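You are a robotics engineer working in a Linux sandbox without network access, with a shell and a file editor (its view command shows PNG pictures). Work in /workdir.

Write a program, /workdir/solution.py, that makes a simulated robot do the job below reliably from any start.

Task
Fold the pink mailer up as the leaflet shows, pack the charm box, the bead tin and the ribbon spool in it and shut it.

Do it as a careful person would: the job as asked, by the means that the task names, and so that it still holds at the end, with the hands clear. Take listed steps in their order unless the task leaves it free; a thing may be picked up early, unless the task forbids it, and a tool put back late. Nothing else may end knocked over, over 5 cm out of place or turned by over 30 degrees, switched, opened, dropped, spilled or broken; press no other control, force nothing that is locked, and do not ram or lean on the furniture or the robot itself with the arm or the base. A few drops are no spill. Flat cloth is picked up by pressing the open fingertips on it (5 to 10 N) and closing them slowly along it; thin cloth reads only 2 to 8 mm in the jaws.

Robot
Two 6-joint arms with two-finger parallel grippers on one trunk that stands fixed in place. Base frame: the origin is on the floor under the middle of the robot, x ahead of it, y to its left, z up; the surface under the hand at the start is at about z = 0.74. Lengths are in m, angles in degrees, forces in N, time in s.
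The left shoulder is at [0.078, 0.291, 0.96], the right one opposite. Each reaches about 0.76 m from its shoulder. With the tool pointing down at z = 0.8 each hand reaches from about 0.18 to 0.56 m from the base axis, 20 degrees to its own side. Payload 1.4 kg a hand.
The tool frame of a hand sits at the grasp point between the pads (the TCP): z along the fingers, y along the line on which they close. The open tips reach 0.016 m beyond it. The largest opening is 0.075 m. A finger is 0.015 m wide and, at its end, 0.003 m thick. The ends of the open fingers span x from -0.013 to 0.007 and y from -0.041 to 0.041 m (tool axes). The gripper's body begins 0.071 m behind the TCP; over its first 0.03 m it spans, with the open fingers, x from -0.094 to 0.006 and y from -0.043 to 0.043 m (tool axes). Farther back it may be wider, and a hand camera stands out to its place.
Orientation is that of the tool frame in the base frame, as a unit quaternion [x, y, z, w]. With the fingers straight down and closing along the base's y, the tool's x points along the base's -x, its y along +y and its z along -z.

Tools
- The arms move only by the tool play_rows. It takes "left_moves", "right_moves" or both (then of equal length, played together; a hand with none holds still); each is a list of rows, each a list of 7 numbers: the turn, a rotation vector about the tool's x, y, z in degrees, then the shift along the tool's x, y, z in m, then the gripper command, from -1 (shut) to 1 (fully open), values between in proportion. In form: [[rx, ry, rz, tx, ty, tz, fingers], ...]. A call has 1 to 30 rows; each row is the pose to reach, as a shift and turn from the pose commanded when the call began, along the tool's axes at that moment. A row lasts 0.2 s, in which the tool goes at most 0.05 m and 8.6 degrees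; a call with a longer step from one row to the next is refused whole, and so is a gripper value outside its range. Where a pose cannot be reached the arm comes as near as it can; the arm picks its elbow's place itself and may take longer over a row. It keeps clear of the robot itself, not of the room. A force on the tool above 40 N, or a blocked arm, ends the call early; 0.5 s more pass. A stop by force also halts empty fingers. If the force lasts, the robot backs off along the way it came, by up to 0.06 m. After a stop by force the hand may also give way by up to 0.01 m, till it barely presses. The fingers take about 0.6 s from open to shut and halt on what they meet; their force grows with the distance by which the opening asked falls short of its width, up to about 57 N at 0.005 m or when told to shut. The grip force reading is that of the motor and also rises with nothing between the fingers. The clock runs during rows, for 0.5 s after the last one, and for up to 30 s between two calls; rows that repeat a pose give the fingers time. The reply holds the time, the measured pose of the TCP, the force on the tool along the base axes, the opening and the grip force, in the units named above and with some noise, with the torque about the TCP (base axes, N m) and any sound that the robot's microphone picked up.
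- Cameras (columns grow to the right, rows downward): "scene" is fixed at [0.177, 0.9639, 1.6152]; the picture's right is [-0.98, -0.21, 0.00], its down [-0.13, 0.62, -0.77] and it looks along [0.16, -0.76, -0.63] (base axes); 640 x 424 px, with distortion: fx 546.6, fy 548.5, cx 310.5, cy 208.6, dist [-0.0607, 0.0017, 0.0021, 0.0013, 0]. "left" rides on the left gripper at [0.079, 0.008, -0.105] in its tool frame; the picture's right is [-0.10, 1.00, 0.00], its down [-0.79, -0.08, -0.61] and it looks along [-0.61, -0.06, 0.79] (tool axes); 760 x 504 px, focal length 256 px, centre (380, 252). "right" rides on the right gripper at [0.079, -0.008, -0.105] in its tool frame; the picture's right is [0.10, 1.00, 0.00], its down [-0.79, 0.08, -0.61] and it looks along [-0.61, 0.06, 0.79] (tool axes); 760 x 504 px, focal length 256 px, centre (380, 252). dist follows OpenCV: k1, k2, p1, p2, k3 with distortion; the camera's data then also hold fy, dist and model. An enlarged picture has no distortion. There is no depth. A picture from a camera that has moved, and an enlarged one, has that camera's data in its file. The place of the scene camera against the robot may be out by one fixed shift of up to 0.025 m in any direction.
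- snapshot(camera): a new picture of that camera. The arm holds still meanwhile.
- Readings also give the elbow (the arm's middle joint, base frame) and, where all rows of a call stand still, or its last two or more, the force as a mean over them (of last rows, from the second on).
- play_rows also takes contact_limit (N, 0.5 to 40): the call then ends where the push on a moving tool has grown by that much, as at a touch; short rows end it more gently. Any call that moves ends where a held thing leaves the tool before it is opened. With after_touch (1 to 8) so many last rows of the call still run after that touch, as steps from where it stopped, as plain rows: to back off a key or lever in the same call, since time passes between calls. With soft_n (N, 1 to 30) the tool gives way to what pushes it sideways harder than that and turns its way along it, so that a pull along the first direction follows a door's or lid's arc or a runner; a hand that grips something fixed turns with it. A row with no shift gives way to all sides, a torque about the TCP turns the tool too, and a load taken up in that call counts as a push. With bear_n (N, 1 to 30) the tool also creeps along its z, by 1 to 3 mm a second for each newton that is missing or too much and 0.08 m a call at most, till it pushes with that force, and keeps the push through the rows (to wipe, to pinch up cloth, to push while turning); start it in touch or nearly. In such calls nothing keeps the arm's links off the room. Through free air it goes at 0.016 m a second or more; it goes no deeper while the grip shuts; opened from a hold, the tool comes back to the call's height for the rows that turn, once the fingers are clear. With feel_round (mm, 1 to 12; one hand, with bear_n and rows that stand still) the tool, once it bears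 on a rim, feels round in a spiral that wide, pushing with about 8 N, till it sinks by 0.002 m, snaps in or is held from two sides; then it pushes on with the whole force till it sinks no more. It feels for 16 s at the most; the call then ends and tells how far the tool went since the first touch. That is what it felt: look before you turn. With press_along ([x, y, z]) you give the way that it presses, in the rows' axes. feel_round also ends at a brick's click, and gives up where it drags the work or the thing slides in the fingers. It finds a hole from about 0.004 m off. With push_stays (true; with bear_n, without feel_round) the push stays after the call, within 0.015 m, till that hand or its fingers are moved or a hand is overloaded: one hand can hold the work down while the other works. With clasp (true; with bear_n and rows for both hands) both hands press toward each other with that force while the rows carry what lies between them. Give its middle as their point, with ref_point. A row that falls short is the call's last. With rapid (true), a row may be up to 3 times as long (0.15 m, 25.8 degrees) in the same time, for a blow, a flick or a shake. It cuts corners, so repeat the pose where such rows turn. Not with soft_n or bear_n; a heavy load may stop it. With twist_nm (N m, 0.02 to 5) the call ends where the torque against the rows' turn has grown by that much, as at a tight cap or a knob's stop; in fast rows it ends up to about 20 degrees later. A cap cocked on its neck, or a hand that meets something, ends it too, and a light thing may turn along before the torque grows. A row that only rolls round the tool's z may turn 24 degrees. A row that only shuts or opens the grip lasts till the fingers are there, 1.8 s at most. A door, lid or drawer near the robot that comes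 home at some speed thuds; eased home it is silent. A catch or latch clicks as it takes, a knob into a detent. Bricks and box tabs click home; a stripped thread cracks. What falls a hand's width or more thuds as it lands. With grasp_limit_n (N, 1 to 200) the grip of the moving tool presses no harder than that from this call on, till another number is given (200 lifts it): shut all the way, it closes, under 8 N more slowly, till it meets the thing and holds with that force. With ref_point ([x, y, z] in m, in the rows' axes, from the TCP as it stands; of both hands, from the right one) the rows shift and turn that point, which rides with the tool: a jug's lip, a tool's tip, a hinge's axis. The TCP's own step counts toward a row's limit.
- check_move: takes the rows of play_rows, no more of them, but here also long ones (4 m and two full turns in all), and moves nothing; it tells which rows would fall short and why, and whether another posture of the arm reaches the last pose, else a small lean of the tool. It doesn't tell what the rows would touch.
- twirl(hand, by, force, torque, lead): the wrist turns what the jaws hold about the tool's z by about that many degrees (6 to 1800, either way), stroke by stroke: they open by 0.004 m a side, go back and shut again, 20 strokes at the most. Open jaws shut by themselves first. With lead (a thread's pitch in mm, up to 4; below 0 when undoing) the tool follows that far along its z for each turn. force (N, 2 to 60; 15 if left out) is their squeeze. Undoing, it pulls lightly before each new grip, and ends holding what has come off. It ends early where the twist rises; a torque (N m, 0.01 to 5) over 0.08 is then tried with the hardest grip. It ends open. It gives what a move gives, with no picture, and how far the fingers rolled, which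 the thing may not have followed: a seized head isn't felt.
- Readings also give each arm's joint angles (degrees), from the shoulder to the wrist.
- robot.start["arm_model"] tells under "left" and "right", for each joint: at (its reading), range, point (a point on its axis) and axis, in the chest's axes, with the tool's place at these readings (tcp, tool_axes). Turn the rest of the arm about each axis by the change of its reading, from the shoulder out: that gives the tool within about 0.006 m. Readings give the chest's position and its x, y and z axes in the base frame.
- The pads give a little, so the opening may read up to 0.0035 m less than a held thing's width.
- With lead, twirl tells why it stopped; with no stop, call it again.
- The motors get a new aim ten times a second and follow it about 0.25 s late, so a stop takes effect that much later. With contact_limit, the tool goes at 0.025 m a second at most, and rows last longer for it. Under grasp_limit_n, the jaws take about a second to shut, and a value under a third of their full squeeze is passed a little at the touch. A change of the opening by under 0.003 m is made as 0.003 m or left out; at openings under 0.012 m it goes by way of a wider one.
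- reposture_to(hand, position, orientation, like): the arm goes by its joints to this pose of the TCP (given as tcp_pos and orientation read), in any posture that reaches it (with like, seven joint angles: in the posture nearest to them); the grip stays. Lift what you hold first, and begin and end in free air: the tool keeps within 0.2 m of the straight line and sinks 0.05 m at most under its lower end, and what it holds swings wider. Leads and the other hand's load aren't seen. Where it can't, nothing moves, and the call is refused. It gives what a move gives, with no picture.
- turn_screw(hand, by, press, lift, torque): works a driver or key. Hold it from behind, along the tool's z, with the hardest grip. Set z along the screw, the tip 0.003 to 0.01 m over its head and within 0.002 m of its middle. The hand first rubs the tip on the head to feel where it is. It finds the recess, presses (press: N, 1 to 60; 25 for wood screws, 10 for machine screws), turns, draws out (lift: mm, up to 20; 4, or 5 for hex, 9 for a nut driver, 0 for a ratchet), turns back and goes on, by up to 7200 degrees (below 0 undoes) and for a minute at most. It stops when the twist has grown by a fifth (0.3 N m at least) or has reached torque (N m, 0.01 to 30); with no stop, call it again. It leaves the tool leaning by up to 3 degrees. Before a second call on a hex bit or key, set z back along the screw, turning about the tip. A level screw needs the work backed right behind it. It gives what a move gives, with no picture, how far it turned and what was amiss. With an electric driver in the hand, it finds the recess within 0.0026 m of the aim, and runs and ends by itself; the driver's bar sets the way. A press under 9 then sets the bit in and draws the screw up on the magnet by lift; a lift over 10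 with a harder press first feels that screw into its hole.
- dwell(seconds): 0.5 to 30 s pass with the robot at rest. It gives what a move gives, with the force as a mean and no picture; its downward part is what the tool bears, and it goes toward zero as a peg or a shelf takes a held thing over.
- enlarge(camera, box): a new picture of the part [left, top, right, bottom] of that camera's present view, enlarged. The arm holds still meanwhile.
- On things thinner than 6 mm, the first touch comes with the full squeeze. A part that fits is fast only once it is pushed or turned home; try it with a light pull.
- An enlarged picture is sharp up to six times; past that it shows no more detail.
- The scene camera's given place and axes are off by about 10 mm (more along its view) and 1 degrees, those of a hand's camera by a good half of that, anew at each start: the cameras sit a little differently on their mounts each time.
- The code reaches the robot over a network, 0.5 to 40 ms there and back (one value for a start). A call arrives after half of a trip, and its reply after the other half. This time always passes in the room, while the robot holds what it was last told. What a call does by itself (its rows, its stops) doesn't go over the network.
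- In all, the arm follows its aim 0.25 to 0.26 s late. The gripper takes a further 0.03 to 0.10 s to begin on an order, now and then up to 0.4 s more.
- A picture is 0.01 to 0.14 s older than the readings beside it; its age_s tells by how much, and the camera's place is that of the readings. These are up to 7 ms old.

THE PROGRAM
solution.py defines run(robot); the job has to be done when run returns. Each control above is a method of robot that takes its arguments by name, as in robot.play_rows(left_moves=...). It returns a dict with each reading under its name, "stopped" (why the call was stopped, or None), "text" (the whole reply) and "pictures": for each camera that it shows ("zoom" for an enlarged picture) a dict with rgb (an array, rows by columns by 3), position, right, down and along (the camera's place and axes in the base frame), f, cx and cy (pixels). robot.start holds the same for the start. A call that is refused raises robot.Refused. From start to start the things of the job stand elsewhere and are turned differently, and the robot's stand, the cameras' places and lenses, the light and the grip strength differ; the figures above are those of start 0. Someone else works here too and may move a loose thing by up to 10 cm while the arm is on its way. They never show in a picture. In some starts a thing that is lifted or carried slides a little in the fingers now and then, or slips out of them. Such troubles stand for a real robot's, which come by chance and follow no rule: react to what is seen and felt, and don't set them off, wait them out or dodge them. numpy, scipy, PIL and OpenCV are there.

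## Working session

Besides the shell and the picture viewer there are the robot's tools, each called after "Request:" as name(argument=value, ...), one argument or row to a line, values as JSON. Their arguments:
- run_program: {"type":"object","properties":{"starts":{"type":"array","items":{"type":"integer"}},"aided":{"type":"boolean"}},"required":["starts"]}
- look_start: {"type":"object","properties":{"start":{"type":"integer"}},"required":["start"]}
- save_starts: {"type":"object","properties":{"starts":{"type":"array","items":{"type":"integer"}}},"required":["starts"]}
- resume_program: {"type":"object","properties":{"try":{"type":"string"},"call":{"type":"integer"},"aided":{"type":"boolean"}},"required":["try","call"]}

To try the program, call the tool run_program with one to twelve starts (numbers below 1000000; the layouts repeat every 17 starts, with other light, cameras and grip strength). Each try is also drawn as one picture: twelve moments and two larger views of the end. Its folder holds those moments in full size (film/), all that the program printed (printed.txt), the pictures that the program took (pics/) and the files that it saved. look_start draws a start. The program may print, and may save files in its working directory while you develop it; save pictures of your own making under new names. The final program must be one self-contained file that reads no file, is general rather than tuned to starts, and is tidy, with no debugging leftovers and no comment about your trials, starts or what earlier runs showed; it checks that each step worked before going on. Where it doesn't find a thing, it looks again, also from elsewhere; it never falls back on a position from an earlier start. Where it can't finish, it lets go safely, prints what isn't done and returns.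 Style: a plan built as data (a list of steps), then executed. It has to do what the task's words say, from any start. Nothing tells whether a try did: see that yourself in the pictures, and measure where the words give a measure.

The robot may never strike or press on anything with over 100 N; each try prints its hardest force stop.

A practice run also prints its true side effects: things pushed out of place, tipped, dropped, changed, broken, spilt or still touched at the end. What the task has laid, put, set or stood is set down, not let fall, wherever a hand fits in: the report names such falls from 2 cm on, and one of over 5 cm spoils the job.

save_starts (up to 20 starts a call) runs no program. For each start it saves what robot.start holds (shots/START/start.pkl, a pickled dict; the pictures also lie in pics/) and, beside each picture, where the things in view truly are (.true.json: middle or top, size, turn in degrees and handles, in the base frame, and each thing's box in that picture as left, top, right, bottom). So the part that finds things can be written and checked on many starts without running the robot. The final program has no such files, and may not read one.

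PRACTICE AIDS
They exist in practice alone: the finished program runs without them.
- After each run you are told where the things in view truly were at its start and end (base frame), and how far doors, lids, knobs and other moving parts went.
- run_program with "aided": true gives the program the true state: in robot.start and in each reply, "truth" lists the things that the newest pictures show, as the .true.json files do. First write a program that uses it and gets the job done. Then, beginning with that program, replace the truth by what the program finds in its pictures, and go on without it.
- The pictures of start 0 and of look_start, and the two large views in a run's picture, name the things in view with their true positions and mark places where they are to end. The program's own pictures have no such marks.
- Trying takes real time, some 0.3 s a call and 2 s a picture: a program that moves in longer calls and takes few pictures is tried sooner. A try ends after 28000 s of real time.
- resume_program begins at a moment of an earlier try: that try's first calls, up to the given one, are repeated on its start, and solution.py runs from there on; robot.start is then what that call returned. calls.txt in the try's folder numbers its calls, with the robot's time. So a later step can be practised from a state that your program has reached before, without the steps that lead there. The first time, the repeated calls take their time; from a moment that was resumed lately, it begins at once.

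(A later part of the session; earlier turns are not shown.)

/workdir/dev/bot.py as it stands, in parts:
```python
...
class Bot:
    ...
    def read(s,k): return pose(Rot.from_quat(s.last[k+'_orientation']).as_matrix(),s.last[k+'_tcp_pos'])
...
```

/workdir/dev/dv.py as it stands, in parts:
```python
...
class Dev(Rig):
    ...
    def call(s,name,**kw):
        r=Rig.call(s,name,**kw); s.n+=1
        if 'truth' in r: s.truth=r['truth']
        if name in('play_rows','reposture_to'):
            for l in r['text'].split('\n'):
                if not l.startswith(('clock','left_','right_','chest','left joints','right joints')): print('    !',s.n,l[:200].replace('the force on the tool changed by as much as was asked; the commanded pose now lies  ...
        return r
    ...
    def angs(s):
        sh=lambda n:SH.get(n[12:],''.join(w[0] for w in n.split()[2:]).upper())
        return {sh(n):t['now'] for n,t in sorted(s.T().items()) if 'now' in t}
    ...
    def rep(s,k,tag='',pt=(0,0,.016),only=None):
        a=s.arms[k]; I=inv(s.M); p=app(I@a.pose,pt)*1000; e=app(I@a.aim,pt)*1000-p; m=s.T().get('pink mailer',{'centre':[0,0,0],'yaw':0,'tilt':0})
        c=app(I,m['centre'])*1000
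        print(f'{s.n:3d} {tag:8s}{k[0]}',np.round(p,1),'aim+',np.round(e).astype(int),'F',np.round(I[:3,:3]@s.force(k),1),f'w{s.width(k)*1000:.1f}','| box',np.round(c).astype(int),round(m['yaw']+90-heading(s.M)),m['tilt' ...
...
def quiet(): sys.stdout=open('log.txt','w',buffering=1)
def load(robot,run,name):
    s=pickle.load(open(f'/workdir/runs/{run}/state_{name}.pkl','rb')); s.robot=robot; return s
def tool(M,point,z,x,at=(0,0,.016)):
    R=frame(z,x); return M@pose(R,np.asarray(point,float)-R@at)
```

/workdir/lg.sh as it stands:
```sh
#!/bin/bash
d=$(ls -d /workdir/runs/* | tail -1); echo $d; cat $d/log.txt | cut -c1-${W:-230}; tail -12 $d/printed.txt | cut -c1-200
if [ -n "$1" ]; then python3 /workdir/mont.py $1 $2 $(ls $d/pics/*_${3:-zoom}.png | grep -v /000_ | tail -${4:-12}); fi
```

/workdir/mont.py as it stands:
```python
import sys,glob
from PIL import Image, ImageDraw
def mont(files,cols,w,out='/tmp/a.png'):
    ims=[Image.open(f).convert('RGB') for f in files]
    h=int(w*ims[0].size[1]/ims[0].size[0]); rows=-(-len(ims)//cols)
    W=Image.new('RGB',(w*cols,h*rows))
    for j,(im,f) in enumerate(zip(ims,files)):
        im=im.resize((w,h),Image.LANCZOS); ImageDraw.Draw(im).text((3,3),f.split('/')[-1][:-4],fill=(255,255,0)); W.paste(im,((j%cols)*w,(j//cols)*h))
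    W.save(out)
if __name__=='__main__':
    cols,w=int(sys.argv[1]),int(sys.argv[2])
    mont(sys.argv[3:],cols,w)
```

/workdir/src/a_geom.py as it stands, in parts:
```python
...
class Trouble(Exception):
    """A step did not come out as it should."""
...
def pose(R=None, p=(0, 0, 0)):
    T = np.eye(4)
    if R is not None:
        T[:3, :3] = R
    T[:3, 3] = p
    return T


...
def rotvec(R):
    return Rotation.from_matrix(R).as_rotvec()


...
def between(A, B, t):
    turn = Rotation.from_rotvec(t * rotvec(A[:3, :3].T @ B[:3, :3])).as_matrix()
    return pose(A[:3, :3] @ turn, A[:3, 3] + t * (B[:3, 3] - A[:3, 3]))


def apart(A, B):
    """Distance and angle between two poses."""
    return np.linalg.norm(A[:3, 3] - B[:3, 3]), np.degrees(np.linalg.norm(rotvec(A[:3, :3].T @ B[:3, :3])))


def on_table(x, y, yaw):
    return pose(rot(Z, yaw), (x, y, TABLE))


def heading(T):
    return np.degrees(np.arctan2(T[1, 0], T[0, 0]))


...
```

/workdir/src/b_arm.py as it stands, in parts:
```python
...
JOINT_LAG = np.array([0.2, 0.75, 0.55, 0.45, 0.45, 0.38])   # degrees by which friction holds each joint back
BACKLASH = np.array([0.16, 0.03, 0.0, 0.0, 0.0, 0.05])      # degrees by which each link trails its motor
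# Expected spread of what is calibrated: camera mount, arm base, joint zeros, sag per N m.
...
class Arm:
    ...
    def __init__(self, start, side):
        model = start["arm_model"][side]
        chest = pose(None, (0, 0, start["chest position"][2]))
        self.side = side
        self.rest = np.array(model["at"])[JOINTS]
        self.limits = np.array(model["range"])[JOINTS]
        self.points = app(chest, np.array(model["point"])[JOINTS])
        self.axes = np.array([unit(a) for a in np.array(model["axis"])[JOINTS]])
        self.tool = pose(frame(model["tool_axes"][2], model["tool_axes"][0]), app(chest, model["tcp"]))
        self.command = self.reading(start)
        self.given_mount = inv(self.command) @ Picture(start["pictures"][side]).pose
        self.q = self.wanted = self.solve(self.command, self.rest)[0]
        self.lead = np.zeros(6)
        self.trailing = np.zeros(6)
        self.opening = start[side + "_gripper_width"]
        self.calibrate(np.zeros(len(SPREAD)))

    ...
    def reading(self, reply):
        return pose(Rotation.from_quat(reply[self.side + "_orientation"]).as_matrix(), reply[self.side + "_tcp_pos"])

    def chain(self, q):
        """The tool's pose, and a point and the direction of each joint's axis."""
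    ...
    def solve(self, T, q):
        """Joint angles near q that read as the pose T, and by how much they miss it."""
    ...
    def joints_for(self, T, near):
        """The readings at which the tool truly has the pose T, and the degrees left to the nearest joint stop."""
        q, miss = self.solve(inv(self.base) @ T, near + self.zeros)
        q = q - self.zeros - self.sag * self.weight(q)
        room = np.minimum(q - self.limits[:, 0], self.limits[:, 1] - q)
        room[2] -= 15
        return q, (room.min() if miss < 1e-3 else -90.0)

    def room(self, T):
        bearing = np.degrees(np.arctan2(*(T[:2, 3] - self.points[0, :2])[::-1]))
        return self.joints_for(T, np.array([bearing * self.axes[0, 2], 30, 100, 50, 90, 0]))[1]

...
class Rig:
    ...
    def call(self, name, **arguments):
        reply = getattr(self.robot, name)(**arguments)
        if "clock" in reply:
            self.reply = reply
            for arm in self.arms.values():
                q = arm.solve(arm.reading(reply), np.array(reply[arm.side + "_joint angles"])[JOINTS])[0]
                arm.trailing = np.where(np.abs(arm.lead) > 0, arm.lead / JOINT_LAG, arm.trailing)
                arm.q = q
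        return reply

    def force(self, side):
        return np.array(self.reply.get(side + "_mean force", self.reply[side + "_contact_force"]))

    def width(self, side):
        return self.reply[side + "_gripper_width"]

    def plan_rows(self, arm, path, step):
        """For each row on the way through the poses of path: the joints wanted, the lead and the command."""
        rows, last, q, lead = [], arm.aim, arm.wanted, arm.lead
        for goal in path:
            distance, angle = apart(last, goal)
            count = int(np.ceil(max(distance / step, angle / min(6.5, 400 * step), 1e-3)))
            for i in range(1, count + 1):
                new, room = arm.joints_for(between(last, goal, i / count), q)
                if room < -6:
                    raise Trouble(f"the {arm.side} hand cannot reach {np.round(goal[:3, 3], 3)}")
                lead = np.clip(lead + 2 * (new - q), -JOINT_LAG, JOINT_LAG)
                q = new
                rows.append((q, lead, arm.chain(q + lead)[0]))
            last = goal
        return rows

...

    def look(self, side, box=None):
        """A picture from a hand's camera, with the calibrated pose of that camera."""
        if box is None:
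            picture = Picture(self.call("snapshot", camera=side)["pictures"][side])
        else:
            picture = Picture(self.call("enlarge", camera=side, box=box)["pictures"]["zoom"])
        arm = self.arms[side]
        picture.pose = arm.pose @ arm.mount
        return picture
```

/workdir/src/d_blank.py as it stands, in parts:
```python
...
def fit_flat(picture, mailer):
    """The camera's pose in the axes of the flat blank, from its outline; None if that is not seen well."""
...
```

View /tmp/a.png

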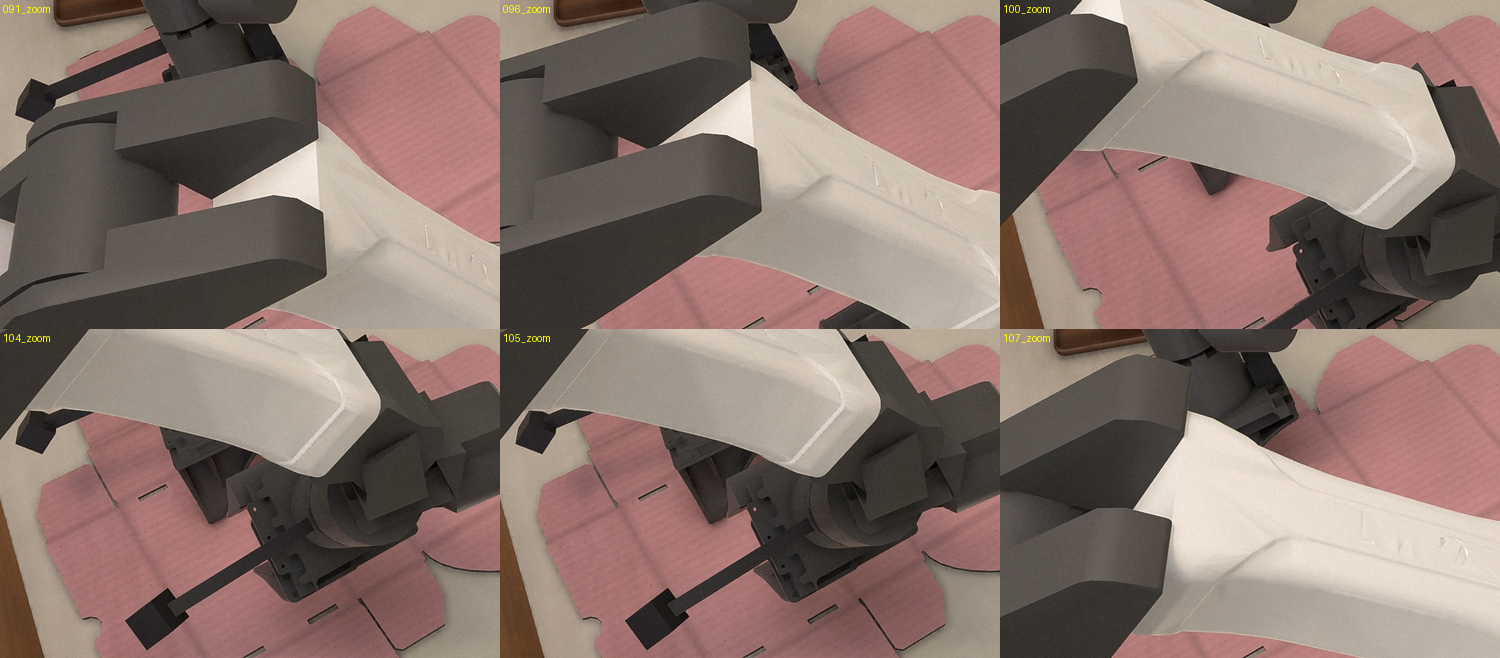

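```bash
cd /workdir; cat >> dev/dv.py <<'EOF'
def relocate(b,k):
    p=b.look(k); C=fit_flat(p,b.M)
    if C is None: print('   relocate failed'); return b.M
    M=p.pose@inv(C); print('   relocated',np.round(app(inv(b.M),M[:3,3])*1000,1),round(heading(M)-heading(b.M),1)); 
    b.M=on_table(M[0,3],M[1,3],heading(M)); return b.M
EOF
cat > solution.py <<'EOF'
import sys; sys.path.insert(0,'/workdir/dev')
from dv import *
def run(robot):
    quiet(); b=load(robot,'007_start3','cal'); M=b.M
    H=lambda h:tool(M,(0,0.03,h),(0.1,-.4,-1),(-1,0.2,0))
    b.go('left',[H(0.06),H(0.015)],opening=0); b.go('left',H(-0.018),step=0.01,linger=2); b.rep('left','hold')
    w=0.04; at=(0,-w/2,0.016)
    for t in (0,10,20,-10):
        print('tilt',t)
        F=lambda v,h:tool(b.M,(0,v,h),(0,sin(t),-cos(t)),(-1,0,0),at)
        if t<=0: w=0.0; at=(0,0.004,0.016)
        else: w=0.04; at=(0,-w/2,0.016)
        b.go('right',[F(-0.25,0.06)],opening=w); relocate(b,'right')
        b.go('right',[F(-0.232,0.012)]);
        for v,h in ((-232,-2),(-215,-2),(-215,2),(-215,5),(-215,8),(-215,12),(-216,16)):
            b.go('right',F(v/1000,h/1000),step=0.01,linger=1); b.rep('right',f'{v},{h}',at)
        b.look('right')
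        b.go('right',[F(-0.25,0.01)]); b.rep('right','off',at)
EOF
```

```text
(no output)
```

Request:
resume_program(
  try="007_start3",
  call=67,
  aided=true,
)

```text
start 3: the program ran to its end; ended at 122 s after 50 calls; force stops 0; side effects: order box is still touched; picture: runs/009_start3/film.png
truly, at the start (base frame, m): pink mailer middle [0.344, -0.135, 0.741], turned -83.0 degrees; charm box middle [0.335, 0.172, 0.752], turned -99.0 degrees; pink mailer inside top [0.348, -0.134, 0.743], turned -83.0 degrees; bead tin middle [0.422, 0.152, 0.752], turned -113.0 degrees; ribbon spool middle [0.51, 0.132, 0.752], turned -88.0 degrees; pink mailer front wall middle [0.255, -0.146, 0.741], turned to 0.0 degrees (shut 90.0, open 0.0); order tray middle [0.422, 0.152, 0.744], turned -103.0 degrees; pink mailer left outer wall middle [0.329, -0.01, 0.741], turned to -0.0 degrees (shut 90.0, open 0.0); pink mailer left front ear middle [0.242, -0.03, 0.741], turned to -0.0 degrees (shut 90.0, open 0.0); pink mailer back wall middle [0.434, -0.123, 0.741], turned to -0.0 degrees (shut 90.0, open 0.0); pink mailer left inner wall middle [0.321, 0.058, 0.741], turned to 0.0 degrees (shut 90.0, open 0.0); pink mailer right outer wall middle [0.36, -0.259, 0.741], turned to -0.0 degrees (shut 90.0, open 0.0); pink mailer right front ear middle [0.27, -0.261, 0.741], turned to -0.0 degrees (shut 90.0, open 0.0); pink mailer left wall top middle [0.325, 0.024, 0.741], turned to 0.0 degrees (shut 90.0, open 0.0); pink mailer left back ear middle [0.419, -0.008, 0.741], turned to 0.0 degrees (shut 90.0, open 0.0); pink mailer right back ear middle [0.447, -0.239, 0.741], turned to 0.0 degrees (shut 90.0, open 0.0)
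truly, at the end (base frame, m): pink mailer middle [0.347, -0.142, 0.741], turned -83.0 degrees; pink mailer inside top [0.351, -0.142, 0.743], turned -83.0 degrees; ribbon spool middle [0.51, 0.132, 0.752], turned -88.0 degrees; pink mailer right inner wall middle [0.372, -0.335, 0.744], turned to 1.1 degrees (shut 90.0, open 0.0); pink mailer left outer wall middle [0.332, -0.018, 0.742], turned to 0.0 degrees (shut 90.0, open 0.0); pink mailer right wall top middle [0.368, -0.301, 0.742], turned to 1.0 degrees (shut 90.0, open 0.0); pink mailer front wall middle [0.258, -0.154, 0.742], turned to 0.0 degrees (shut 90.0, open 0.0); pink mailer back wall middle [0.437, -0.131, 0.741], turned to -0.0 degrees (shut 90.0, open 0.0); pink mailer left front ear middle [0.244, -0.038, 0.742], turned to 0.0 degrees (shut 90.0, open 0.0); pink mailer left back ear middle [0.421, -0.016, 0.742], turned to 0.0 degrees (shut 90.0, open 0.0); pink mailer left wall top middle [0.327, 0.016, 0.742], turned to -0.0 degrees (shut 90.0, open 0.0); pink mailer right outer wall middle [0.363, -0.266, 0.742], turned to 0.5 degrees (shut 90.0, open 0.0); pink mailer left inner wall middle [0.323, 0.05, 0.742], turned to -0.0 degrees (shut 90.0, open 0.0); pink mailer right back ear middle [0.451, -0.246, 0.742], turned to 0.0 degrees (shut 90.0, open 0.0); pink mailer right front ear middle [0.274, -0.269, 0.742], turned to 0.0 degrees (shut 90.0, open 0.0); pink mailer lid middle [0.526, -0.119, 0.742], turned to 0.0 degrees (shut 90.0, open 0.0)
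truly, parts that move: pink mailer front wall turns from 90 (shut) to 0 (open) degrees: 0 at the start, 0 to 0 on the way, 0 at the end; pink mailer left outer wall turns from 90 (shut) to 0 (open) degrees: -0 at the start, -0 to -0 on the way, 0 at the end; pink mailer left front ear turns from 90 (shut) to 0 (open) degrees: -0 at the start, -0 to -0 on the way, 0 at the end; pink mailer back wall turns from 90 (shut) to 0 (open) degrees: -0 at the start, -0 to -0 on the way, -0 at the end; pink mailer left inner wall turns from 90 (shut) to 0 (open) degrees: 0 at the start, 0 to 0 on the way, -0 at the end; pink mailer right outer wall turns from 90 (shut) to 0 (open) degrees: -0 at the start, -0 to 5 on the way, 0.5 at the end; pink mailer right front ear turns from 90 (shut) to 0 (open) degrees: -0 at the start, -0 to -0 on the way, 0 at the end; pink mailer left wall top turns from 90 (shut) to 0 (open) degrees: 0 at the start, 0 to 0 on the way, -0 at the end
```

```bash
cd /workdir; ./lg.sh 4 380 right
```

```text
/workdir/runs/009_start3
 69 hold    l [ 0.9 25.5  1.6] aim+ [ -1   5 -20] F [-0.9  3.9  8.6] w0.0 | box [ 7 -3  1] 0 0 
tilt 0
   relocated [  3.  -10.4  -1.8] 0.2
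 73 -232,-2 r [  -0.6 -232.7    0.2] aim+ [ 0  1 -2] F [-0.8 -0.3  4.9] w0.0 | box [4 8 1] 0 0 
 74 -215,-2 r [   0.6 -224.3    0.3] aim+ [-1  9 -2] F [ 0.9 -1.9  1.9] w0.0 | box [4 8 1] 0 0 
 75 -215,2  r [  -0.7 -219.1    1.5] aim+ [0 4 1] F [-0.2 -1.9  0.1] w0.0 | box [4 8 1] 0 0 
 76 -215,5  r [  -1.  -218.9    4. ] aim+ [1 4 1] F [-0.1 -1.8  0.2] w0.0 | box [4 8 1] 0 0 
 77 -215,8  r [  -1.  -218.7    7.5] aim+ [1 4 0] F [-0.  -0.1 -0.7] w0.0 | box [4 8 1] 0 0 ROW=2
 78 -215,12 r [   1.1 -217.1   11.7] aim+ [-1  2  0] F [-0.2 -0.5 -1.6] w0.0 | box [4 8 1] 0 0 
 79 -216,16 r [   0.3 -216.5   15.3] aim+ [0 1 1] F [-0.4  0.  -0.8] w0.0 | box [4 8 1] 0 0 
 81 off     r [  -0.1 -246.9    9.8] aim+ [ 0 -3  0] F [-1.2 -0.3  0.3] w0.0 | box [4 8 1] 0 0 
tilt 10
   relocate failed
 85 -232,-2 r [  -0.9 -234.4    0.6] aim+ [ 1  2 -3] F [ 0.6 -1.2  6.2] w39.8 | box [4 8 1] 0 0 
 86 -215,-2 r [   0.3 -225.8    0.8] aim+ [ 0 11 -3] F [ 0.6 -2.3  1.7] w40.0 | box [4 8 1] 0 0 
 87 -215,2  r [  -1.5 -220.6    1.7] aim+ [1 6 0] F [ 0.7 -1.3 -0.1] w40.3 | box [4 8 1] 0 0 
 88 -215,5  r [  -1.9 -220.4    2.5] aim+ [2 5 2] F [ 0.6 -1.9 -0.2] w40.3 | box [4 8 1] 0 0 
 89 -215,8  r [  -1.7 -220.3    6. ] aim+ [2 5 2] F [ 0.5 -1.6 -0.7] w40.0 | box [4 8 1] 0 0 ROW=2
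 90 -215,12 r [  -1.4 -220.2   11.2] aim+ [1 5 1] F [ 0.5 -0.5 -1.5] w40.0 | box [4 7 1] 0 0 ROW=4 RWT=2
 91 -216,16 r [  -1.2 -219.1   14.8] aim+ [1 3 1] F [-0.1  0.  -0.8] w40.0 | box [4 7 1] 0 0 RIW=2 ROW=5 RWT=2
 93 off     r [  -1.  -251.4    9.9] aim+ [1 1 0] F [-2.   1.2  0.4] w40.0 | box [4 7 1] 0 0 
tilt 20
   relocated [ 0.1 -0.   0.6] -0.0
 97 -232,-2 r [  -2.1 -232.8    1.4] aim+ [ 2  1 -3] F [ 0.2 -1.5  5.7] w39.8 | box [4 7 1] 0 0 
 98 -215,-2 r [   0.3 -223.8    1.6] aim+ [ 0  9 -4] F [ 1.  -3.7  2.7] w40.0 | box [4 7 1] 0 0 
 99 -215,2  r [   0.2 -221.1    1.9] aim+ [0 6 0] F [ 0.1 -2.9 -1.5] w40.3 | box [4 7 1] 0 0 
100 -215,5  r [   0.2 -221.1    2.2] aim+ [0 6 3] F [ 0.4 -1.4 -1. ] w40.3 | box [4 7 1] 0 0 
101 -215,8  r [   0.2 -220.7    6.2] aim+ [0 6 2] F [ 0.5 -2.1 -0.3] w40.0 | box [4 7 1] 0 0 ROW=2
102 -215,12 r [   0.1 -220.6    9.7] aim+ [0 6 2] F [ 0.2 -0.8 -0.7] w40.0 | box [4 7 1] 0 0 ROW=3
103 -216,16 r [   0.2 -220.    14.7] aim+ [0 4 1] F [-0.1 -0.8 -1. ] w40.0 | box [4 7 1] 0 0 RIW=2 ROW=5 RWT=2
105 off     r [  -0.4 -249.4    8.4] aim+ [ 0 -1  2] F [-1.5  1.   1.1] w40.0 | box [4 7 1] 0 0 
tilt -10
   relocate failed
109 -232,-2 r [  -7.9 -231.7    0. ] aim+ [ 8  0 -2] F [-0.6  0.1  3.3] w0.0 | box [4 7 1] 0 0 
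110 -215,-2 r [  -4.2 -221.7   -0.1] aim+ [ 4  7 -2] F [ 0.3 -1.4  1.4] w0.0 | box [4 7 1] 0 0 
111 -215,2  r [  -4.8 -221.7    1.2] aim+ [5 7 1] F [ 0.6 -2.  -0.9] w0.0 | box [4 7 1] 0 0 
112 -215,5  r [  -5.  -221.5    3.9] aim+ [5 7 1] F [-0.5 -1.8 -0.5] w0.0 | box [4 7 1] 0 0 ROW=2
113 -215,8  r [  -4.1 -219.4    6.7] aim+ [4 4 1] F [-0.5 -0.1 -1.1] w0.0 | box [4 7 1] 0 0 
114 -215,12 r [  -0.2 -219.1   12.1] aim+ [0 4 0] F [-0.1  0.1  0.2] w0.0 | box [4 7 1] 0 0 
115 -216,16 r [  -0.4 -218.4   16.2] aim+ [0 2 0] F [ 0.5 -1.1 -1.5] w0.0 | box [4 7 1] 0 0 
117 off     r [   0.3 -249.8    9.4] aim+ [0 0 1] F [-1.1  0.9  0.3] w0.0 | box [4 7 1] 0 0 
```

```bash
cd /workdir; cat > solution.py <<'EOF'
import sys; sys.path.insert(0,'/workdir/dev')
from dv import *
def run(robot):
    quiet(); b=load(robot,'007_start3','cal'); M=b.M
    H=lambda h:tool(M,(0,0.07,h),(0.1,-.5,-1),(-1,0.2,0))
    b.go('left',[H(0.06),H(0.015)],opening=0); b.go('left',H(-0.018),step=0.01,linger=2); b.rep('left','hold')
    w=0.04; at=(0,-w/2,0.016)
    F=lambda v,h,t=15:tool(b.M,(0,v,h),(0,sin(t),-cos(t)),(-1,0,0),at)
    A=lambda a,r=0.12,t=15:F(-0.0933-r*cos(a),r*sin(a),t)
    b.go('right',[F(-0.25,0.06)],opening=w); relocate(b,'right')
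    b.go('right',[F(-0.232,0.012)])
    b.go('right',[F(-0.232,-0.002),F(-0.214,-0.002),F(-0.214,0.015)],step=0.005); b.rep('right','lift',at)
    cur=8
    for top,back in ((30,8),(60,25),(90,50),(120,70)):
        for a in range(cur+5,top+1,15):
            b.go('right',[A(x,0.117 if x<40 else 0.11) for x in np.linspace(cur,min(a+10,top),4)[1:]],step=0.01); cur=min(a+10,top); b.rep('right',f'a{cur}',at)
        b.look('left')
        b.go('right',[A(x,0.117 if x<40 else 0.11) for x in np.linspace(cur,back,5)[1:]],step=0.01,opening=0.075 if top>=90 and 0 else w); cur=back; b.rep('right',f'back{cur}',at)
    b.call('dwell',seconds=5); b.rep('right','5s',at)
    b.call('dwell',seconds=25); b.rep('right','30s',at)
    b.go('right',[F(-0.15,0.18),PARKED['right']]); b.rep('right','off',at)
    b.call('dwell',seconds=25); b.rep('right','30s',at)
    b.look('left')
EOF
```

```text
(no output)
```

Request:
resume_program(
  try="007_start3",
  call=67,
  aided=true,
)

```text
start 3: the program ran to its end; ended at 176 s after 35 calls; force stops 0; side effects: order box is still touched; picture: runs/010_start3/film.png
truly, at the start (base frame, m): pink mailer middle [0.344, -0.135, 0.741], turned -83.0 degrees; charm box middle [0.335, 0.172, 0.752], turned -99.0 degrees; pink mailer inside top [0.348, -0.134, 0.743], turned -83.0 degrees; bead tin middle [0.422, 0.152, 0.752], turned -113.0 degrees; ribbon spool middle [0.51, 0.132, 0.752], turned -88.0 degrees; pink mailer front wall middle [0.255, -0.146, 0.741], turned to 0.0 degrees (shut 90.0, open 0.0); order tray middle [0.422, 0.152, 0.744], turned -103.0 degrees; pink mailer left outer wall middle [0.329, -0.01, 0.741], turned to -0.0 degrees (shut 90.0, open 0.0); pink mailer left front ear middle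 [0.242, -0.03, 0.741], turned to -0.0 degrees (shut 90.0, open 0.0); pink mailer back wall middle [0.434, -0.123, 0.741], turned to -0.0 degrees (shut 90.0, open 0.0); pink mailer left inner wall middle [0.321, 0.058, 0.741], turned to 0.0 degrees (shut 90.0, open 0.0); pink mailer right outer wall middle [0.36, -0.259, 0.741], turned to -0.0 degrees (shut 90.0, open 0.0); pink mailer right front ear middle [0.27, -0.261, 0.741], turned to -0.0 degrees (shut 90.0, open 0.0); pink mailer left wall top middle [0.325, 0.024, 0.741], turned to 0.0 degrees (shut 90.0, open 0.0); pink mailer left back ear middle [0.419, -0.008, 0.741], turned to 0.0 degrees (shut 90.0, open 0.0); pink mailer right back ear middle [0.447, -0.239, 0.741], turned to 0.0 degrees (shut 90.0, open 0.0)
truly, at the end (base frame, m): pink mailer middle [0.348, -0.147, 0.741], turned -83.0 degrees; charm box middle [0.335, 0.172, 0.752], turned -99.0 degrees; pink mailer inside top [0.352, -0.146, 0.743], turned -83.0 degrees; ribbon spool middle [0.51, 0.132, 0.752], turned -88.0 degrees; pink mailer left outer wall middle [0.332, -0.023, 0.741], turned to 0.0 degrees (shut 90.0, open 0.0); pink mailer left wall top middle [0.328, 0.012, 0.741], turned to -0.0 degrees (shut 90.0, open 0.0); pink mailer left front ear middle [0.245, -0.043, 0.742], turned to -0.0 degrees (shut 90.0, open 0.0); pink mailer left back ear middle [0.422, -0.02, 0.742], turned to 0.0 degrees (shut 90.0, open 0.0); pink mailer left inner wall middle [0.323, 0.046, 0.741], turned to -0.0 degrees (shut 90.0, open 0.0); pink mailer front wall middle [0.259, -0.158, 0.742], turned to 0.0 degrees (shut 90.0, open 0.0); pink mailer back wall middle [0.438, -0.135, 0.741], turned to -0.0 degrees (shut 90.0, open 0.0); pink mailer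 left lid wing middle [0.513, -0.019, 0.742], turned to 0.0 degrees (shut 90.0, open 0.0); pink mailer lid middle [0.526, -0.123, 0.741], turned to 0.0 degrees (shut 90.0, open 0.0); pink mailer right outer wall middle [0.365, -0.271, 0.742], turned to 0.0 degrees (shut 90.0, open 0.0); pink mailer right front ear middle [0.275, -0.273, 0.742], turned to 0.0 degrees (shut 90.0, open 0.0); pink mailer right back ear middle [0.452, -0.25, 0.742], turned to 0.0 degrees (shut 90.0, open 0.0)
truly, parts that move: pink mailer front wall turns from 90 (shut) to 0 (open) degrees: 0 at the start, 0 to 0 on the way, 0 at the end; pink mailer left outer wall turns from 90 (shut) to 0 (open) degrees: -0 at the start, -0 to -0 on the way, 0 at the end; pink mailer left front ear turns from 90 (shut) to 0 (open) degrees: -0 at the start, -0 to -0 on the way, -0 at the end; pink mailer back wall turns from 90 (shut) to 0 (open) degrees: -0 at the start, -0 to -0 on the way, -0 at the end; pink mailer left inner wall turns from 90 (shut) to 0 (open) degrees: 0 at the start, 0 to 0 on the way, -0 at the end; pink mailer right outer wall turns from 90 (shut) to 0 (open) degrees: -0 at the start, -0 to -0 on the way, 0 at the end; pink mailer right front ear turns from 90 (shut) to 0 (open) degrees: -0 at the start, -0 to -0 on the way, 0 at the end; pink mailer left wall top turns from 90 (shut) to 0 (open) degrees: 0 at the start, 0 to 0 on the way, -0 at the end
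```

```bash
cd /workdir; ./lg.sh 3 440 left
```

```text
/workdir/runs/010_start3
 69 hold    l [ 0.8 61.2  1.9] aim+ [ -1   9 -20] F [-0.7  3.8  8.8] w0.0 | box [ 8 -7  1] 0 0 
   relocate failed
 73 lift    r [  -1.2 -216.1   14.7] aim+ [1 2 0] F [-0.8 -0.3 -0.5] w40.0 | box [ 8 -7  1] 0 0 
 74 a23     r [  -0.6 -202.6   45.7] aim+ [0 2 0] F [-0.3 -0.6 -1.2] w40.0 | box [ 8 -7  1] 0 0 
 75 a30     r [  -0.7 -196.6   57.5] aim+ [1 2 1] F [-0.2 -0.3 -0.8] w40.0 | box [ 8 -7  1] 0 0 
 77 back8   r [  -1.1 -208.1   15.3] aim+ [ 1 -1  1] F [ 1.1  0.4 -0.4] w40.0 | box [ 8 -7  1] 0 0 
 78 a23     r [  -0.8 -201.8   45.1] aim+ [1 1 1] F [-0.4  0.2  0.3] w40.0 | box [ 8 -7  1] 0 0 
 79 a38     r [  -0.2 -187.    72.4] aim+ [0 2 0] F [ 0.9 -0.7 -0.8] w40.0 | box [ 8 -7  1] 0 0 
 80 a53     r [  -3.9 -159.5   85.3] aim+ [4 0 3] F [-0.  -0.2 -1.3] w40.0 | box [ 8 -8  1] 0 0 
 81 a60     r [  -1.5 -149.4   93.8] aim+ [1 1 1] F [ 0.5 -1.1 -0.5] w40.0 | box [ 8 -8  1] 0 0 
 83 back25  r [   0.3 -199.3   50. ] aim+ [ 0  0 -1] F [0.6 0.7 0.7] w40.0 | box [ 8 -8  1] 0 0 
 84 a40     r [  -2.2 -179.4   70.6] aim+ [2 2 0] F [-0.3 -0.6 -0.4] w40.0 | box [ 8 -8  1] 0 0 
 85 a55     r [  -1.8 -157.4   89.1] aim+ [2 1 1] F [ 1.  -0.6  0. ] w40.0 | box [ 8 -8  1] 0 0 
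 86 a70     r [  -1.1 -132.3  103.2] aim+ [1 1 0] F [ 0.3  0.4 -0.3] w40.0 | box [ 8 -8  1] 0 0 
 87 a85     r [  -0.3 -104.5  109.5] aim+ [0 2 0] F [ 1.5 -0.3 -0.6] w40.0 | box [ 8 -8  1] 0 0 
 88 a90     r [  0.1 -95.  109.6] aim+ [0 2 0] F [-0.2 -0.4 -0.2] w40.0 | box [ 8 -8  1] 0 0 
 90 back50  r [   2.1 -162.8   84.1] aim+ [-2 -1  0] F [0.1 0.1 0. ] w40.0 | box [ 8 -8  1] 0 0 
 91 a65     r [  -2.2 -140.1   99.1] aim+ [2 0 1] F [ 0.5 -0.7 -0.7] w40.0 | box [ 8 -8  1] 0 0 
 92 a80     r [  -1.2 -113.3  108.1] aim+ [1 1 0] F [-0.4  1.1 -0.6] w40.0 | box [ 8 -8  1] 0 0 
 93 a95     r [  2.  -85.4 110.7] aim+ [-2  2 -1] F [-0.2  0.4  0. ] w40.0 | box [ 8 -8  1] 0 0 
 94 a110    r [ -0.9 -56.6 102.9] aim+ [1 1 0] F [-0.8 -0.   0.5] w40.0 | box [ 8 -8  1] 0 0 
 95 a120    r [ -1.5 -39.5  94.5] aim+ [1 1 1] F [0.7 0.1 0.2] w40.0 | box [ 8 -8  1] 0 0 
 97 back70  r [  -0.4 -129.3  103.2] aim+ [ 0 -2  0] F [-0.6  1.1 -0.3] w40.0 | box [ 8 -8  1] 0 0 
 98 5s      r [  -0.3 -129.5  103.3] aim+ [ 0 -1  0] F [-0.8  0.3  0.2] w40.0 | box [ 8 -8  1] 0 0 
 99 30s     r [   0.5 -130.2  103.2] aim+ [-1 -1  0] F [-0.6  0.2  0.1] w40.0 | box [ 8 -8  1] 0 0 
100 off     r [ -90.6 -270.3  213.5] aim+ [-1 -2  0] F [ 1.4 -0.8  0.8] w40.0 | box [ 8 -8  1] 0 0 
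101 30s     r [ -92.6 -270.5  212.7] aim+ [ 1 -2  1] F [ 0.7 -0.1  0.2] w40.0 | box [ 8 -9  1] 0 0 
```

```bash
cd /workdir; cat >> dev/dv.py <<'EOF'
def truthM(b):
    T=b.T(); A=[];B=[]
    for n,p in (('front wall',(-59,0)),('back wall',(59,0)),('left outer wall',(0,93.3)),('right outer wall',(0,-93.3))):
        if 'pink mailer '+n in T: A.append(p);B.append(T['pink mailer '+n]['pivot'][:2])
    A=np.array(A+[(0,0)])/1000;B=np.array(B+[T['pink mailer']['centre'][:2]]); a=A-A.mean(0); c=B-B.mean(0)
    yaw=np.degrees(np.arctan2((a[:,0]*c[:,1]-a[:,1]*c[:,0]).sum(),(a*c).sum())) if len(A)>2 else T['pink mailer']['yaw']+90
    return on_table(*(B.mean(0)-rot(Z,yaw)[:2,:2]@A.mean(0)),yaw)
def sync(b):
    if not hasattr(b,'off'): b.off=b.M@inv(truthM(b))
    b.M=b.off@truthM(b); return b.M
EOF
cat > solution.py <<'EOF'
import sys; sys.path.insert(0,'/workdir/dev')
from dv import *
def kp(b,k):
    a=b.arms[k]; T,P,A=a.chain(a.q); F=b.force(k); Mo=np.array(b.reply[k+'_moment'])
    tau=np.cross(A,T[:3,3]-P)@F+A@Mo; dq=np.radians(a.solve(a.command,a.q)[0]-a.q)
    print('     dq',np.round(np.degrees(dq),2),'tau',np.round(-tau,2),'kp',np.round(-tau/dq))
def run(robot):
    quiet(); b=load(robot,'007_start3','cal'); M=sync(b)
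    H=lambda h:tool(M,(0,0.07,h),(0.1,-.5,-1),(-1,0.2,0))
    b.go('left',[H(0.06),H(0.015)],opening=0); b.go('left',H(-0.018),step=0.01,linger=2); b.rep('left','hold'); kp(b,'left')
    w=0.04; at=(0,-w/2,0.016)
    F=lambda v,h,t=15:tool(b.M,(0,v,h),(0,sin(t),-cos(t)),(-1,0,0),at)
    A=lambda a,r=0.12,t=15:F(-0.0933-r*cos(a),r*sin(a),t)
    sync(b); b.go('right',[F(-0.25,0.06)],opening=w)
    b.go('right',[F(-0.25,0.012),F(-0.25,-0.012)],linger=2); kp(b,'right')
    b.go('right',[F(-0.24,0.012)])
    b.go('right',[F(-0.232,-0.002),F(-0.214,-0.002),F(-0.214,0.015)],step=0.005); b.rep('right','lift',at)
    cur=8
    for top,back in ((30,8),(60,25),(90,50),(120,70)):
        b.go('right',[A(x,0.117 if x<40 else 0.11) for x in np.linspace(cur,top,8)[1:]],step=0.01); cur=top; b.rep('right',f'a{cur}',at)
        b.look('left')
        b.go('right',[A(x,0.117 if x<40 else 0.11) for x in np.linspace(cur,back,5)[1:]],step=0.01,opening=0.075 if top>=90 and 0 else w); cur=back; b.rep('right',f'back{cur}',at)
    b.call('dwell',seconds=5); b.rep('right','5s',at)
    b.go('right',[F(-0.15,0.18),PARKED['right']]); b.rep('right','off',at)
    b.call('dwell',seconds=25); b.rep('right','30s',at)
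    b.look('left')
EOF
```

```text
(no output)
```

Request:
resume_program(
  try="007_start3",
  call=67,
  aided=true,
)

```text
start 3: the program ran to its end; ended at 143 s after 22 calls; force stops 0; side effects: order box is still touched; picture: runs/011_start3/film.png
truly, at the start (base frame, m): pink mailer middle [0.344, -0.135, 0.741], turned -83.0 degrees; charm box middle [0.335, 0.172, 0.752], turned -99.0 degrees; pink mailer inside top [0.348, -0.134, 0.743], turned -83.0 degrees; bead tin middle [0.422, 0.152, 0.752], turned -113.0 degrees; ribbon spool middle [0.51, 0.132, 0.752], turned -88.0 degrees; pink mailer front wall middle [0.255, -0.146, 0.741], turned to 0.0 degrees (shut 90.0, open 0.0); order tray middle [0.422, 0.152, 0.744], turned -103.0 degrees; pink mailer left outer wall middle [0.329, -0.01, 0.741], turned to -0.0 degrees (shut 90.0, open 0.0); pink mailer left front ear middle [0.242, -0.03, 0.741], turned to -0.0 degrees (shut 90.0, open 0.0); pink mailer back wall middle [0.434, -0.123, 0.741], turned to -0.0 degrees (shut 90.0, open 0.0); pink mailer left inner wall middle [0.321, 0.058, 0.741], turned to 0.0 degrees (shut 90.0, open 0.0); pink mailer right outer wall middle [0.36, -0.259, 0.741], turned to -0.0 degrees (shut 90.0, open 0.0); pink mailer right front ear middle [0.27, -0.261, 0.741], turned to -0.0 degrees (shut 90.0, open 0.0); pink mailer left wall top middle [0.325, 0.024, 0.741], turned to 0.0 degrees (shut 90.0, open 0.0); pink mailer left back ear middle [0.419, -0.008, 0.741], turned to 0.0 degrees (shut 90.0, open 0.0); pink mailer right back ear middle [0.447, -0.239, 0.741], turned to 0.0 degrees (shut 90.0, open 0.0)
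truly, at the end (base frame, m): pink mailer middle [0.349, -0.146, 0.741], turned -82.0 degrees; charm box middle [0.335, 0.172, 0.752], turned -99.0 degrees; pink mailer inside top [0.353, -0.146, 0.743], turned -82.0 degrees; ribbon spool middle [0.51, 0.132, 0.752], turned -88.0 degrees; pink mailer left outer wall middle [0.332, -0.023, 0.742], turned to 0.0 degrees (shut 90.0, open 0.0); pink mailer left wall top middle [0.327, 0.012, 0.742], turned to -0.0 degrees (shut 90.0, open 0.0); pink mailer left front ear middle [0.245, -0.043, 0.742], turned to 0.0 degrees (shut 90.0, open 0.0); pink mailer left back ear middle [0.421, -0.019, 0.742], turned to 0.0 degrees (shut 90.0, open 0.0); pink mailer left inner wall middle [0.323, 0.046, 0.742], turned to -0.0 degrees (shut 90.0, open 0.0); pink mailer front wall middle [0.259, -0.158, 0.742], turned to 0.0 degrees (shut 90.0, open 0.0); pink mailer back wall middle [0.438, -0.134, 0.741], turned to -0.0 degrees (shut 90.0, open 0.0); pink mailer left lid wing middle [0.513, -0.018, 0.742], turned to 0.0 degrees (shut 90.0, open 0.0); pink mailer lid middle [0.526, -0.122, 0.741], turned to -0.0 degrees (shut 90.0, open 0.0); pink mailer right outer wall middle [0.365, -0.27, 0.742], turned to 0.2 degrees (shut 90.0, open 0.0); pink mailer right front ear middle [0.276, -0.273, 0.742], turned to -0.0 degrees (shut 90.0, open 0.0); pink mailer right back ear middle [0.452, -0.25, 0.742], turned to 0.0 degrees (shut 90.0, open 0.0)
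truly, parts that move: pink mailer front wall turns from 90 (shut) to 0 (open) degrees: 0 at the start, 0 to 0 on the way, 0 at the end; pink mailer left outer wall turns from 90 (shut) to 0 (open) degrees: -0 at the start, -0 to 0.1 on the way, 0 at the end; pink mailer left front ear turns from 90 (shut) to 0 (open) degrees: -0 at the start, -0 to -0 on the way, 0 at the end; pink mailer back wall turns from 90 (shut) to 0 (open) degrees: -0 at the start, -0 to -0 on the way, -0 at the end; pink mailer left inner wall turns from 90 (shut) to 0 (open) degrees: 0 at the start, 0 to 0 on the way, -0 at the end; pink mailer right outer wall turns from 90 (shut) to 0 (open) degrees: -0 at the start, -0 to 3.8 on the way, 0.2 at the end; pink mailer right front ear turns from 90 (shut) to 0 (open) degrees: -0 at the start, -0 to -0 on the way, -0 at the end; pink mailer left wall top turns from 90 (shut) to 0 (open) degrees: 0 at the start, 0 to 0 on the way, -0 at the end
```

```bash
cd /workdir; ./lg.sh 3 440 left
```

```text
/workdir/runs/011_start3
 69 hold    l [ 0.9 61.   1.8] aim+ [ -1   9 -20] F [-0.6  3.8  9. ] w0.0 | box [ 8 -7  1] 0 0 
     dq [ 0.25  3.14  0.32 -0.22  1.72 -0.09] tau [ 0.57  3.21  0.96 -0.04  0.45 -0.04] kp [129.  59. 172.  10.  15.  27.]
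     dq [ 0.2   2.5   0.9  -2.48 -0.35 -0.01] tau [ 0.3   3.34  1.48 -0.55 -0.03 -0.07] kp [ 87.  77.  95.  13.   5. 669.]
 73 lift    r [   0.7 -223.8   14.2] aim+ [-1 10  1] F [-0.1 -1.5 -0.7] w40.0 | box [6 4 1] 0 0 ROW=4 RWT=2
 74 a30     r [  -0.3 -197.1   58.1] aim+ [0 3 0] F [-0.  -1.1  0. ] w40.0 | box [6 4 1] 1 0 
 76 back8   r [  -1.5 -207.9   15.3] aim+ [ 1 -1  1] F [0.1 0.6 0.4] w40.0 | box [6 4 1] 1 0 
 77 a60     r [  -0.2 -149.4   94.1] aim+ [0 1 1] F [ 0.9 -0.5 -0.5] w40.0 | box [6 3 1] 1 0 
 79 back25  r [  -0.1 -198.2   48.6] aim+ [ 0 -1  1] F [-0.4 -0.1  0.3] w40.0 | box [6 3 1] 1 0 
 80 a90     r [ -0.8 -94.6 108.6] aim+ [1 1 1] F [ 0.6 -1.2 -0.7] w40.0 | box [6 3 1] 1 0 
 82 back50  r [   1.  -164.    83.8] aim+ [-1  0  0] F [-0.3  1.6 -0.2] w40.0 | box [6 3 1] 1 0 
 83 a120    r [ -1.4 -38.6  93. ] aim+ [1 0 2] F [-1.2 -0.4 -0.9] w40.0 | box [6 3 1] 1 0 
 85 back70  r [  -1.2 -129.   101.5] aim+ [ 1 -2  2] F [ 1.1  0.5 -0.6] w40.0 | box [6 3 1] 1 0 
 86 5s      r [  -0.9 -129.3  101.5] aim+ [ 1 -2  2] F [-0.6  0.3  0. ] w40.0 | box [6 3 1] 1 0 
 87 off     r [ -95.2 -261.8  214.1] aim+ [1 0 0] F [ 0.7 -0.8  1.1] w40.0 | box [6 3 1] 1 0 
 88 30s     r [ -96.6 -261.9  213.8] aim+ [3 0 0] F [ 0.7 -0.1  0.2] w40.0 | box [7 3 1] 1 0 
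```

```bash
cd /workdir; python3 - <<'EOF'
s=open('src/b_arm.py').read()
s=s.replace('''BACKLASH =''','''STIFFNESS = np.array([80, 80, 80, 10, 10, 10])              # N m per radian
BACKLASH =''',1)
s=s.replace('''        self.lead = np.zeros(6)
''','''        self.lead = np.zeros(6)
        self.push = np.zeros(3)
''')
s=s.replace('''    def room(self, T):''','''    def give(self, q, force):
        """The degrees by which the joints give way when the fingertips push with this force."""
        T, points, axes = self.chain(q)
        return np.degrees(np.cross(axes, app(T, (0, 0, 0.016)) - points) @ force / STIFFNESS)

    def room(self, T):''')
s=s.replace('''                arm.trailing = np.where(np.abs(arm.lead) > 0, arm.lead / JOINT_LAG, arm.trailing)
                arm.q = q
''','').replace("                q = arm.solve(arm.reading(reply)","                arm.q = arm.solve(arm.reading(reply)")
s=s[:s.index('    def plan_rows')]+'''    def plan_rows(self, arm, path, pushes, step):
        """For each row on the way through the poses of path: joints wanted, their lead, the push and the command."""
        rows, last, q, lead, pushed = [], arm.aim, arm.wanted, arm.lead, arm.push
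        for goal, push in zip(path, np.broadcast_to(pushes, (len(path), 3))):
            distance, angle = apart(last, goal)
            change = np.linalg.norm(push - pushed)
            count = int(np.ceil(max((distance + 0.002 * change) / step, (angle + change) / min(6.0, 400 * step), 1e-3)))
            for t in np.arange(1, count + 1) / count:
                new, room = arm.joints_for(between(last, goal, t), q)
                if room < -6:
                    raise Trouble(f"the {arm.side} hand cannot reach {np.round(goal[:3, 3], 3)}")
                force = pushed + t * (push - pushed)
                lead = np.clip(lead + 2 * (new - q), -JOINT_LAG, JOINT_LAG)
                q = new
                rows.append((q, lead, force, arm.chain(q + lead + arm.give(q, force))[0]))
            last, pushed = goal, push
        return rows

    def move(self, paths, pushes=None, step=0.03, opening=None, linger=0, **options):
        """Take the hands along their paths (side: poses), pushing as told (side: forces). Tells if it was stopped."""
        plans = {side: self.plan_rows(self.arms[side], np.reshape(path, (-1, 4, 4)), (pushes or {}).get(side, 0.0), step)
                 for side, path in paths.items()}
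        count = max(map(len, plans.values())) + linger
        for side, plan in plans.items():
            plan += plan[-1:] * (count - len(plan))
            if opening is not None:
                self.arms[side].opening = opening
        for first in range(0, count, 30):
            parts = {side: plan[first:first + 30] for side, plan in plans.items()}
            moves = {side + "_moves": self.as_rows(self.arms[side], part) for side, part in parts.items()}
            stopped = self.call("play_rows", **moves, **options)["stopped"]
            for side, part in parts.items():
                self.note_command(self.arms[side], part, stopped)
            if stopped:
                return True
        return False

    @staticmethod
    def as_rows(arm, part):
        fingers = float(np.clip(arm.opening / 0.0375 - 1, -1, 1))
        steps = [inv(arm.command) @ row[-1] for row in part]
        return [[*np.degrees(rotvec(T[:3, :3])).tolist(), *T[:3, 3].tolist(), fingers] for T in steps]

    def note_command(self, arm, part, stopped):
        """After a stop the command lies on the rows' line, as far along as the tool got."""
        if stopped:
            commands = [arm.command] + [row[-1] for row in part]
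            line = [between(a, b, t) for a, b in zip(commands, commands[1:]) for t in np.linspace(0, 1, 21)]
            here = arm.reading(self.reply)
            arm.command = min(line, key=lambda T: np.dot(apart(T, here), (1, 0.002)))
            arm.wanted, arm.lead, arm.push = arm.solve(arm.command, arm.q)[0], np.zeros(6), np.zeros(3)
        else:
            arm.wanted, arm.lead, arm.push, arm.command = part[-1]
        arm.trailing = arm.lead / JOINT_LAG

    def go(self, side, path, push=0.0, **options):
        return self.move({side: path}, {side: push}, **options)

    def shift(self, side, by, **options):
        return self.go(side, pose(None, by) @ self.arms[side].aim, **options)

    def fingers(self, side, opening, **options):
        arm = self.arms[side]
        self.go(side, arm.aim, arm.push, opening=opening, linger=2, **options)
        return self.width(side)

'''+s[s.index('    def look(self'):]
open('src/b_arm.py','w').write(s)
s=open('dev/dv.py').read()
s=s.replace("s.robot=robot; return s","s.robot=robot\n    for a in s.arms.values(): a.__dict__.setdefault('push',np.zeros(3))\n    return s")
open('dev/dv.py','w').write(s)
EOF
cat > solution.py <<'EOF'
import sys; sys.path.insert(0,'/workdir/dev')
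from dv import *
def run(robot):
    quiet(); b=load(robot,'007_start3','cal'); M=sync(b)
    H=lambda h:tool(M,(0,0.07,h),(0.1,-.5,-1),(-1,0.2,0))
    b.go('left',[H(0.06),H(0.015)],opening=0); b.go('left',H(0.002),step=0.01);  b.go('left',H(0.002),-10*Z,step=0.01,linger=2); b.rep('left','hold')
    w=0.04; at=(0,-w/2,0.016)
    for t,N in ((3,4),(15,4),(3,8)):
        print('tilt',t,N)
        F=lambda v,h,t=t:tool(b.M,(0,v,h),(0,sin(t),-cos(t)),(-1,0,0),at)
        A=lambda a,r=0.129:F(-0.0933-r*cos(a),r*sin(a))
        sync(b); b.go('right',[F(-0.25,0.04),F(-0.232,0.008)],opening=w); R=b.M[:3,:3]
        b.go('right',[F(-0.229,0),F(-0.222,0),F(-0.222,0)],[(0,0,-1.5),R@(0,2,-1.5),R@(0,N,-1.5)],step=0.005); b.rep('right','at edge',at)
        for a in (2,4,7,10,14,18,24,30):
            b.go('right',A(a),R@(0,N*cos(a),-N*sin(a)),step=0.01); b.rep('right',f'a{a}',at)
            if a in (4,14) : b.look('right',[270,170,400,256])
            if b.angs()['ROW']+b.angs()['RIW']<a/4 and a>5: break
        b.go('right',A(a,0.15)); b.rep('right','off',at)
        if b.angs()['ROW']+b.angs()['RIW']>5: break
EOF
```

```text
(no output)
```

Request:
resume_program(
  try="007_start3",
  call=67,
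  aided=true,
)

```text
start 3: the program ran to its end; ended at 115 s after 42 calls; force stops 0; side effects: order box is still touched; picture: runs/012_start3/film.png
truly, at the start (base frame, m): pink mailer middle [0.344, -0.135, 0.741], turned -83.0 degrees; charm box middle [0.335, 0.172, 0.752], turned -99.0 degrees; pink mailer inside top [0.348, -0.134, 0.743], turned -83.0 degrees; bead tin middle [0.422, 0.152, 0.752], turned -113.0 degrees; ribbon spool middle [0.51, 0.132, 0.752], turned -88.0 degrees; pink mailer front wall middle [0.255, -0.146, 0.741], turned to 0.0 degrees (shut 90.0, open 0.0); order tray middle [0.422, 0.152, 0.744], turned -103.0 degrees; pink mailer left outer wall middle [0.329, -0.01, 0.741], turned to -0.0 degrees (shut 90.0, open 0.0); pink mailer left front ear middle [0.242, -0.03, 0.741], turned to -0.0 degrees (shut 90.0, open 0.0); pink mailer back wall middle [0.434, -0.123, 0.741], turned to -0.0 degrees (shut 90.0, open 0.0); pink mailer left inner wall middle [0.321, 0.058, 0.741], turned to 0.0 degrees (shut 90.0, open 0.0); pink mailer right outer wall middle [0.36, -0.259, 0.741], turned to -0.0 degrees (shut 90.0, open 0.0); pink mailer right front ear middle [0.27, -0.261, 0.741], turned to -0.0 degrees (shut 90.0, open 0.0); pink mailer left wall top middle [0.325, 0.024, 0.741], turned to 0.0 degrees (shut 90.0, open 0.0); pink mailer left back ear middle [0.419, -0.008, 0.741], turned to 0.0 degrees (shut 90.0, open 0.0); pink mailer right back ear middle [0.447, -0.239, 0.741], turned to 0.0 degrees (shut 90.0, open 0.0)
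truly, at the end (base frame, m): pink mailer middle [0.345, -0.134, 0.741], turned -83.0 degrees; charm box middle [0.335, 0.172, 0.752], turned -99.0 degrees; pink mailer inside top [0.349, -0.134, 0.743], turned -83.0 degrees; ribbon spool middle [0.51, 0.132, 0.752], turned -88.0 degrees; pink mailer left outer wall middle [0.329, -0.01, 0.742], turned to 0.2 degrees (shut 90.0, open 0.0); pink mailer left wall top middle [0.325, 0.024, 0.742], turned to 0.0 degrees (shut 90.0, open 0.0); pink mailer right inner wall middle [0.369, -0.326, 0.748], turned to -1.2 degrees (shut 90.0, open 0.0); pink mailer left front ear middle [0.242, -0.03, 0.742], turned to 0.1 degrees (shut 90.0, open 0.0); pink mailer right wall top middle [0.365, -0.293, 0.742], turned to 11.6 degrees (shut 90.0, open 0.0); pink mailer left back ear middle [0.419, -0.008, 0.742], turned to 0.1 degrees (shut 90.0, open 0.0); pink mailer left inner wall middle [0.32, 0.058, 0.742], turned to -0.0 degrees (shut 90.0, open 0.0); pink mailer right outer wall middle [0.361, -0.258, 0.741], turned to -0.0 degrees (shut 90.0, open 0.0); pink mailer front wall middle [0.255, -0.146, 0.742], turned to 0.0 degrees (shut 90.0, open 0.0); pink mailer back wall middle [0.435, -0.123, 0.741], turned to -0.0 degrees (shut 90.0, open 0.0); pink mailer right front ear middle [0.271, -0.261, 0.742], turned to 0.0 degrees (shut 90.0, open 0.0); pink mailer right back ear middle [0.448, -0.238, 0.742], turned to 0.0 degrees (shut 90.0, open 0.0)
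truly, parts that move: pink mailer front wall turns from 90 (shut) to 0 (open) degrees: 0 at the start, 0 to 0 on the way, 0 at the end; pink mailer left outer wall turns from 90 (shut) to 0 (open) degrees: -0 at the start, -0 to 0.2 on the way, 0.2 at the end; pink mailer left front ear turns from 90 (shut) to 0 (open) degrees: -0 at the start, -0 to 0.1 on the way, 0.1 at the end; pink mailer back wall turns from 90 (shut) to 0 (open) degrees: -0 at the start, -0 to -0 on the way, -0 at the end; pink mailer left inner wall turns from 90 (shut) to 0 (open) degrees: 0 at the start, 0 to 0 on the way, -0 at the end; pink mailer right outer wall turns from 90 (shut) to 0 (open) degrees: -0 at the start, -0 to 13 on the way, -0 at the end; pink mailer right front ear turns from 90 (shut) to 0 (open) degrees: -0 at the start, -0 to -0 on the way, 0 at the end; pink mailer left wall top turns from 90 (shut) to 0 (open) degrees: 0 at the start, 0 to 0 on the way, 0 at the end
```

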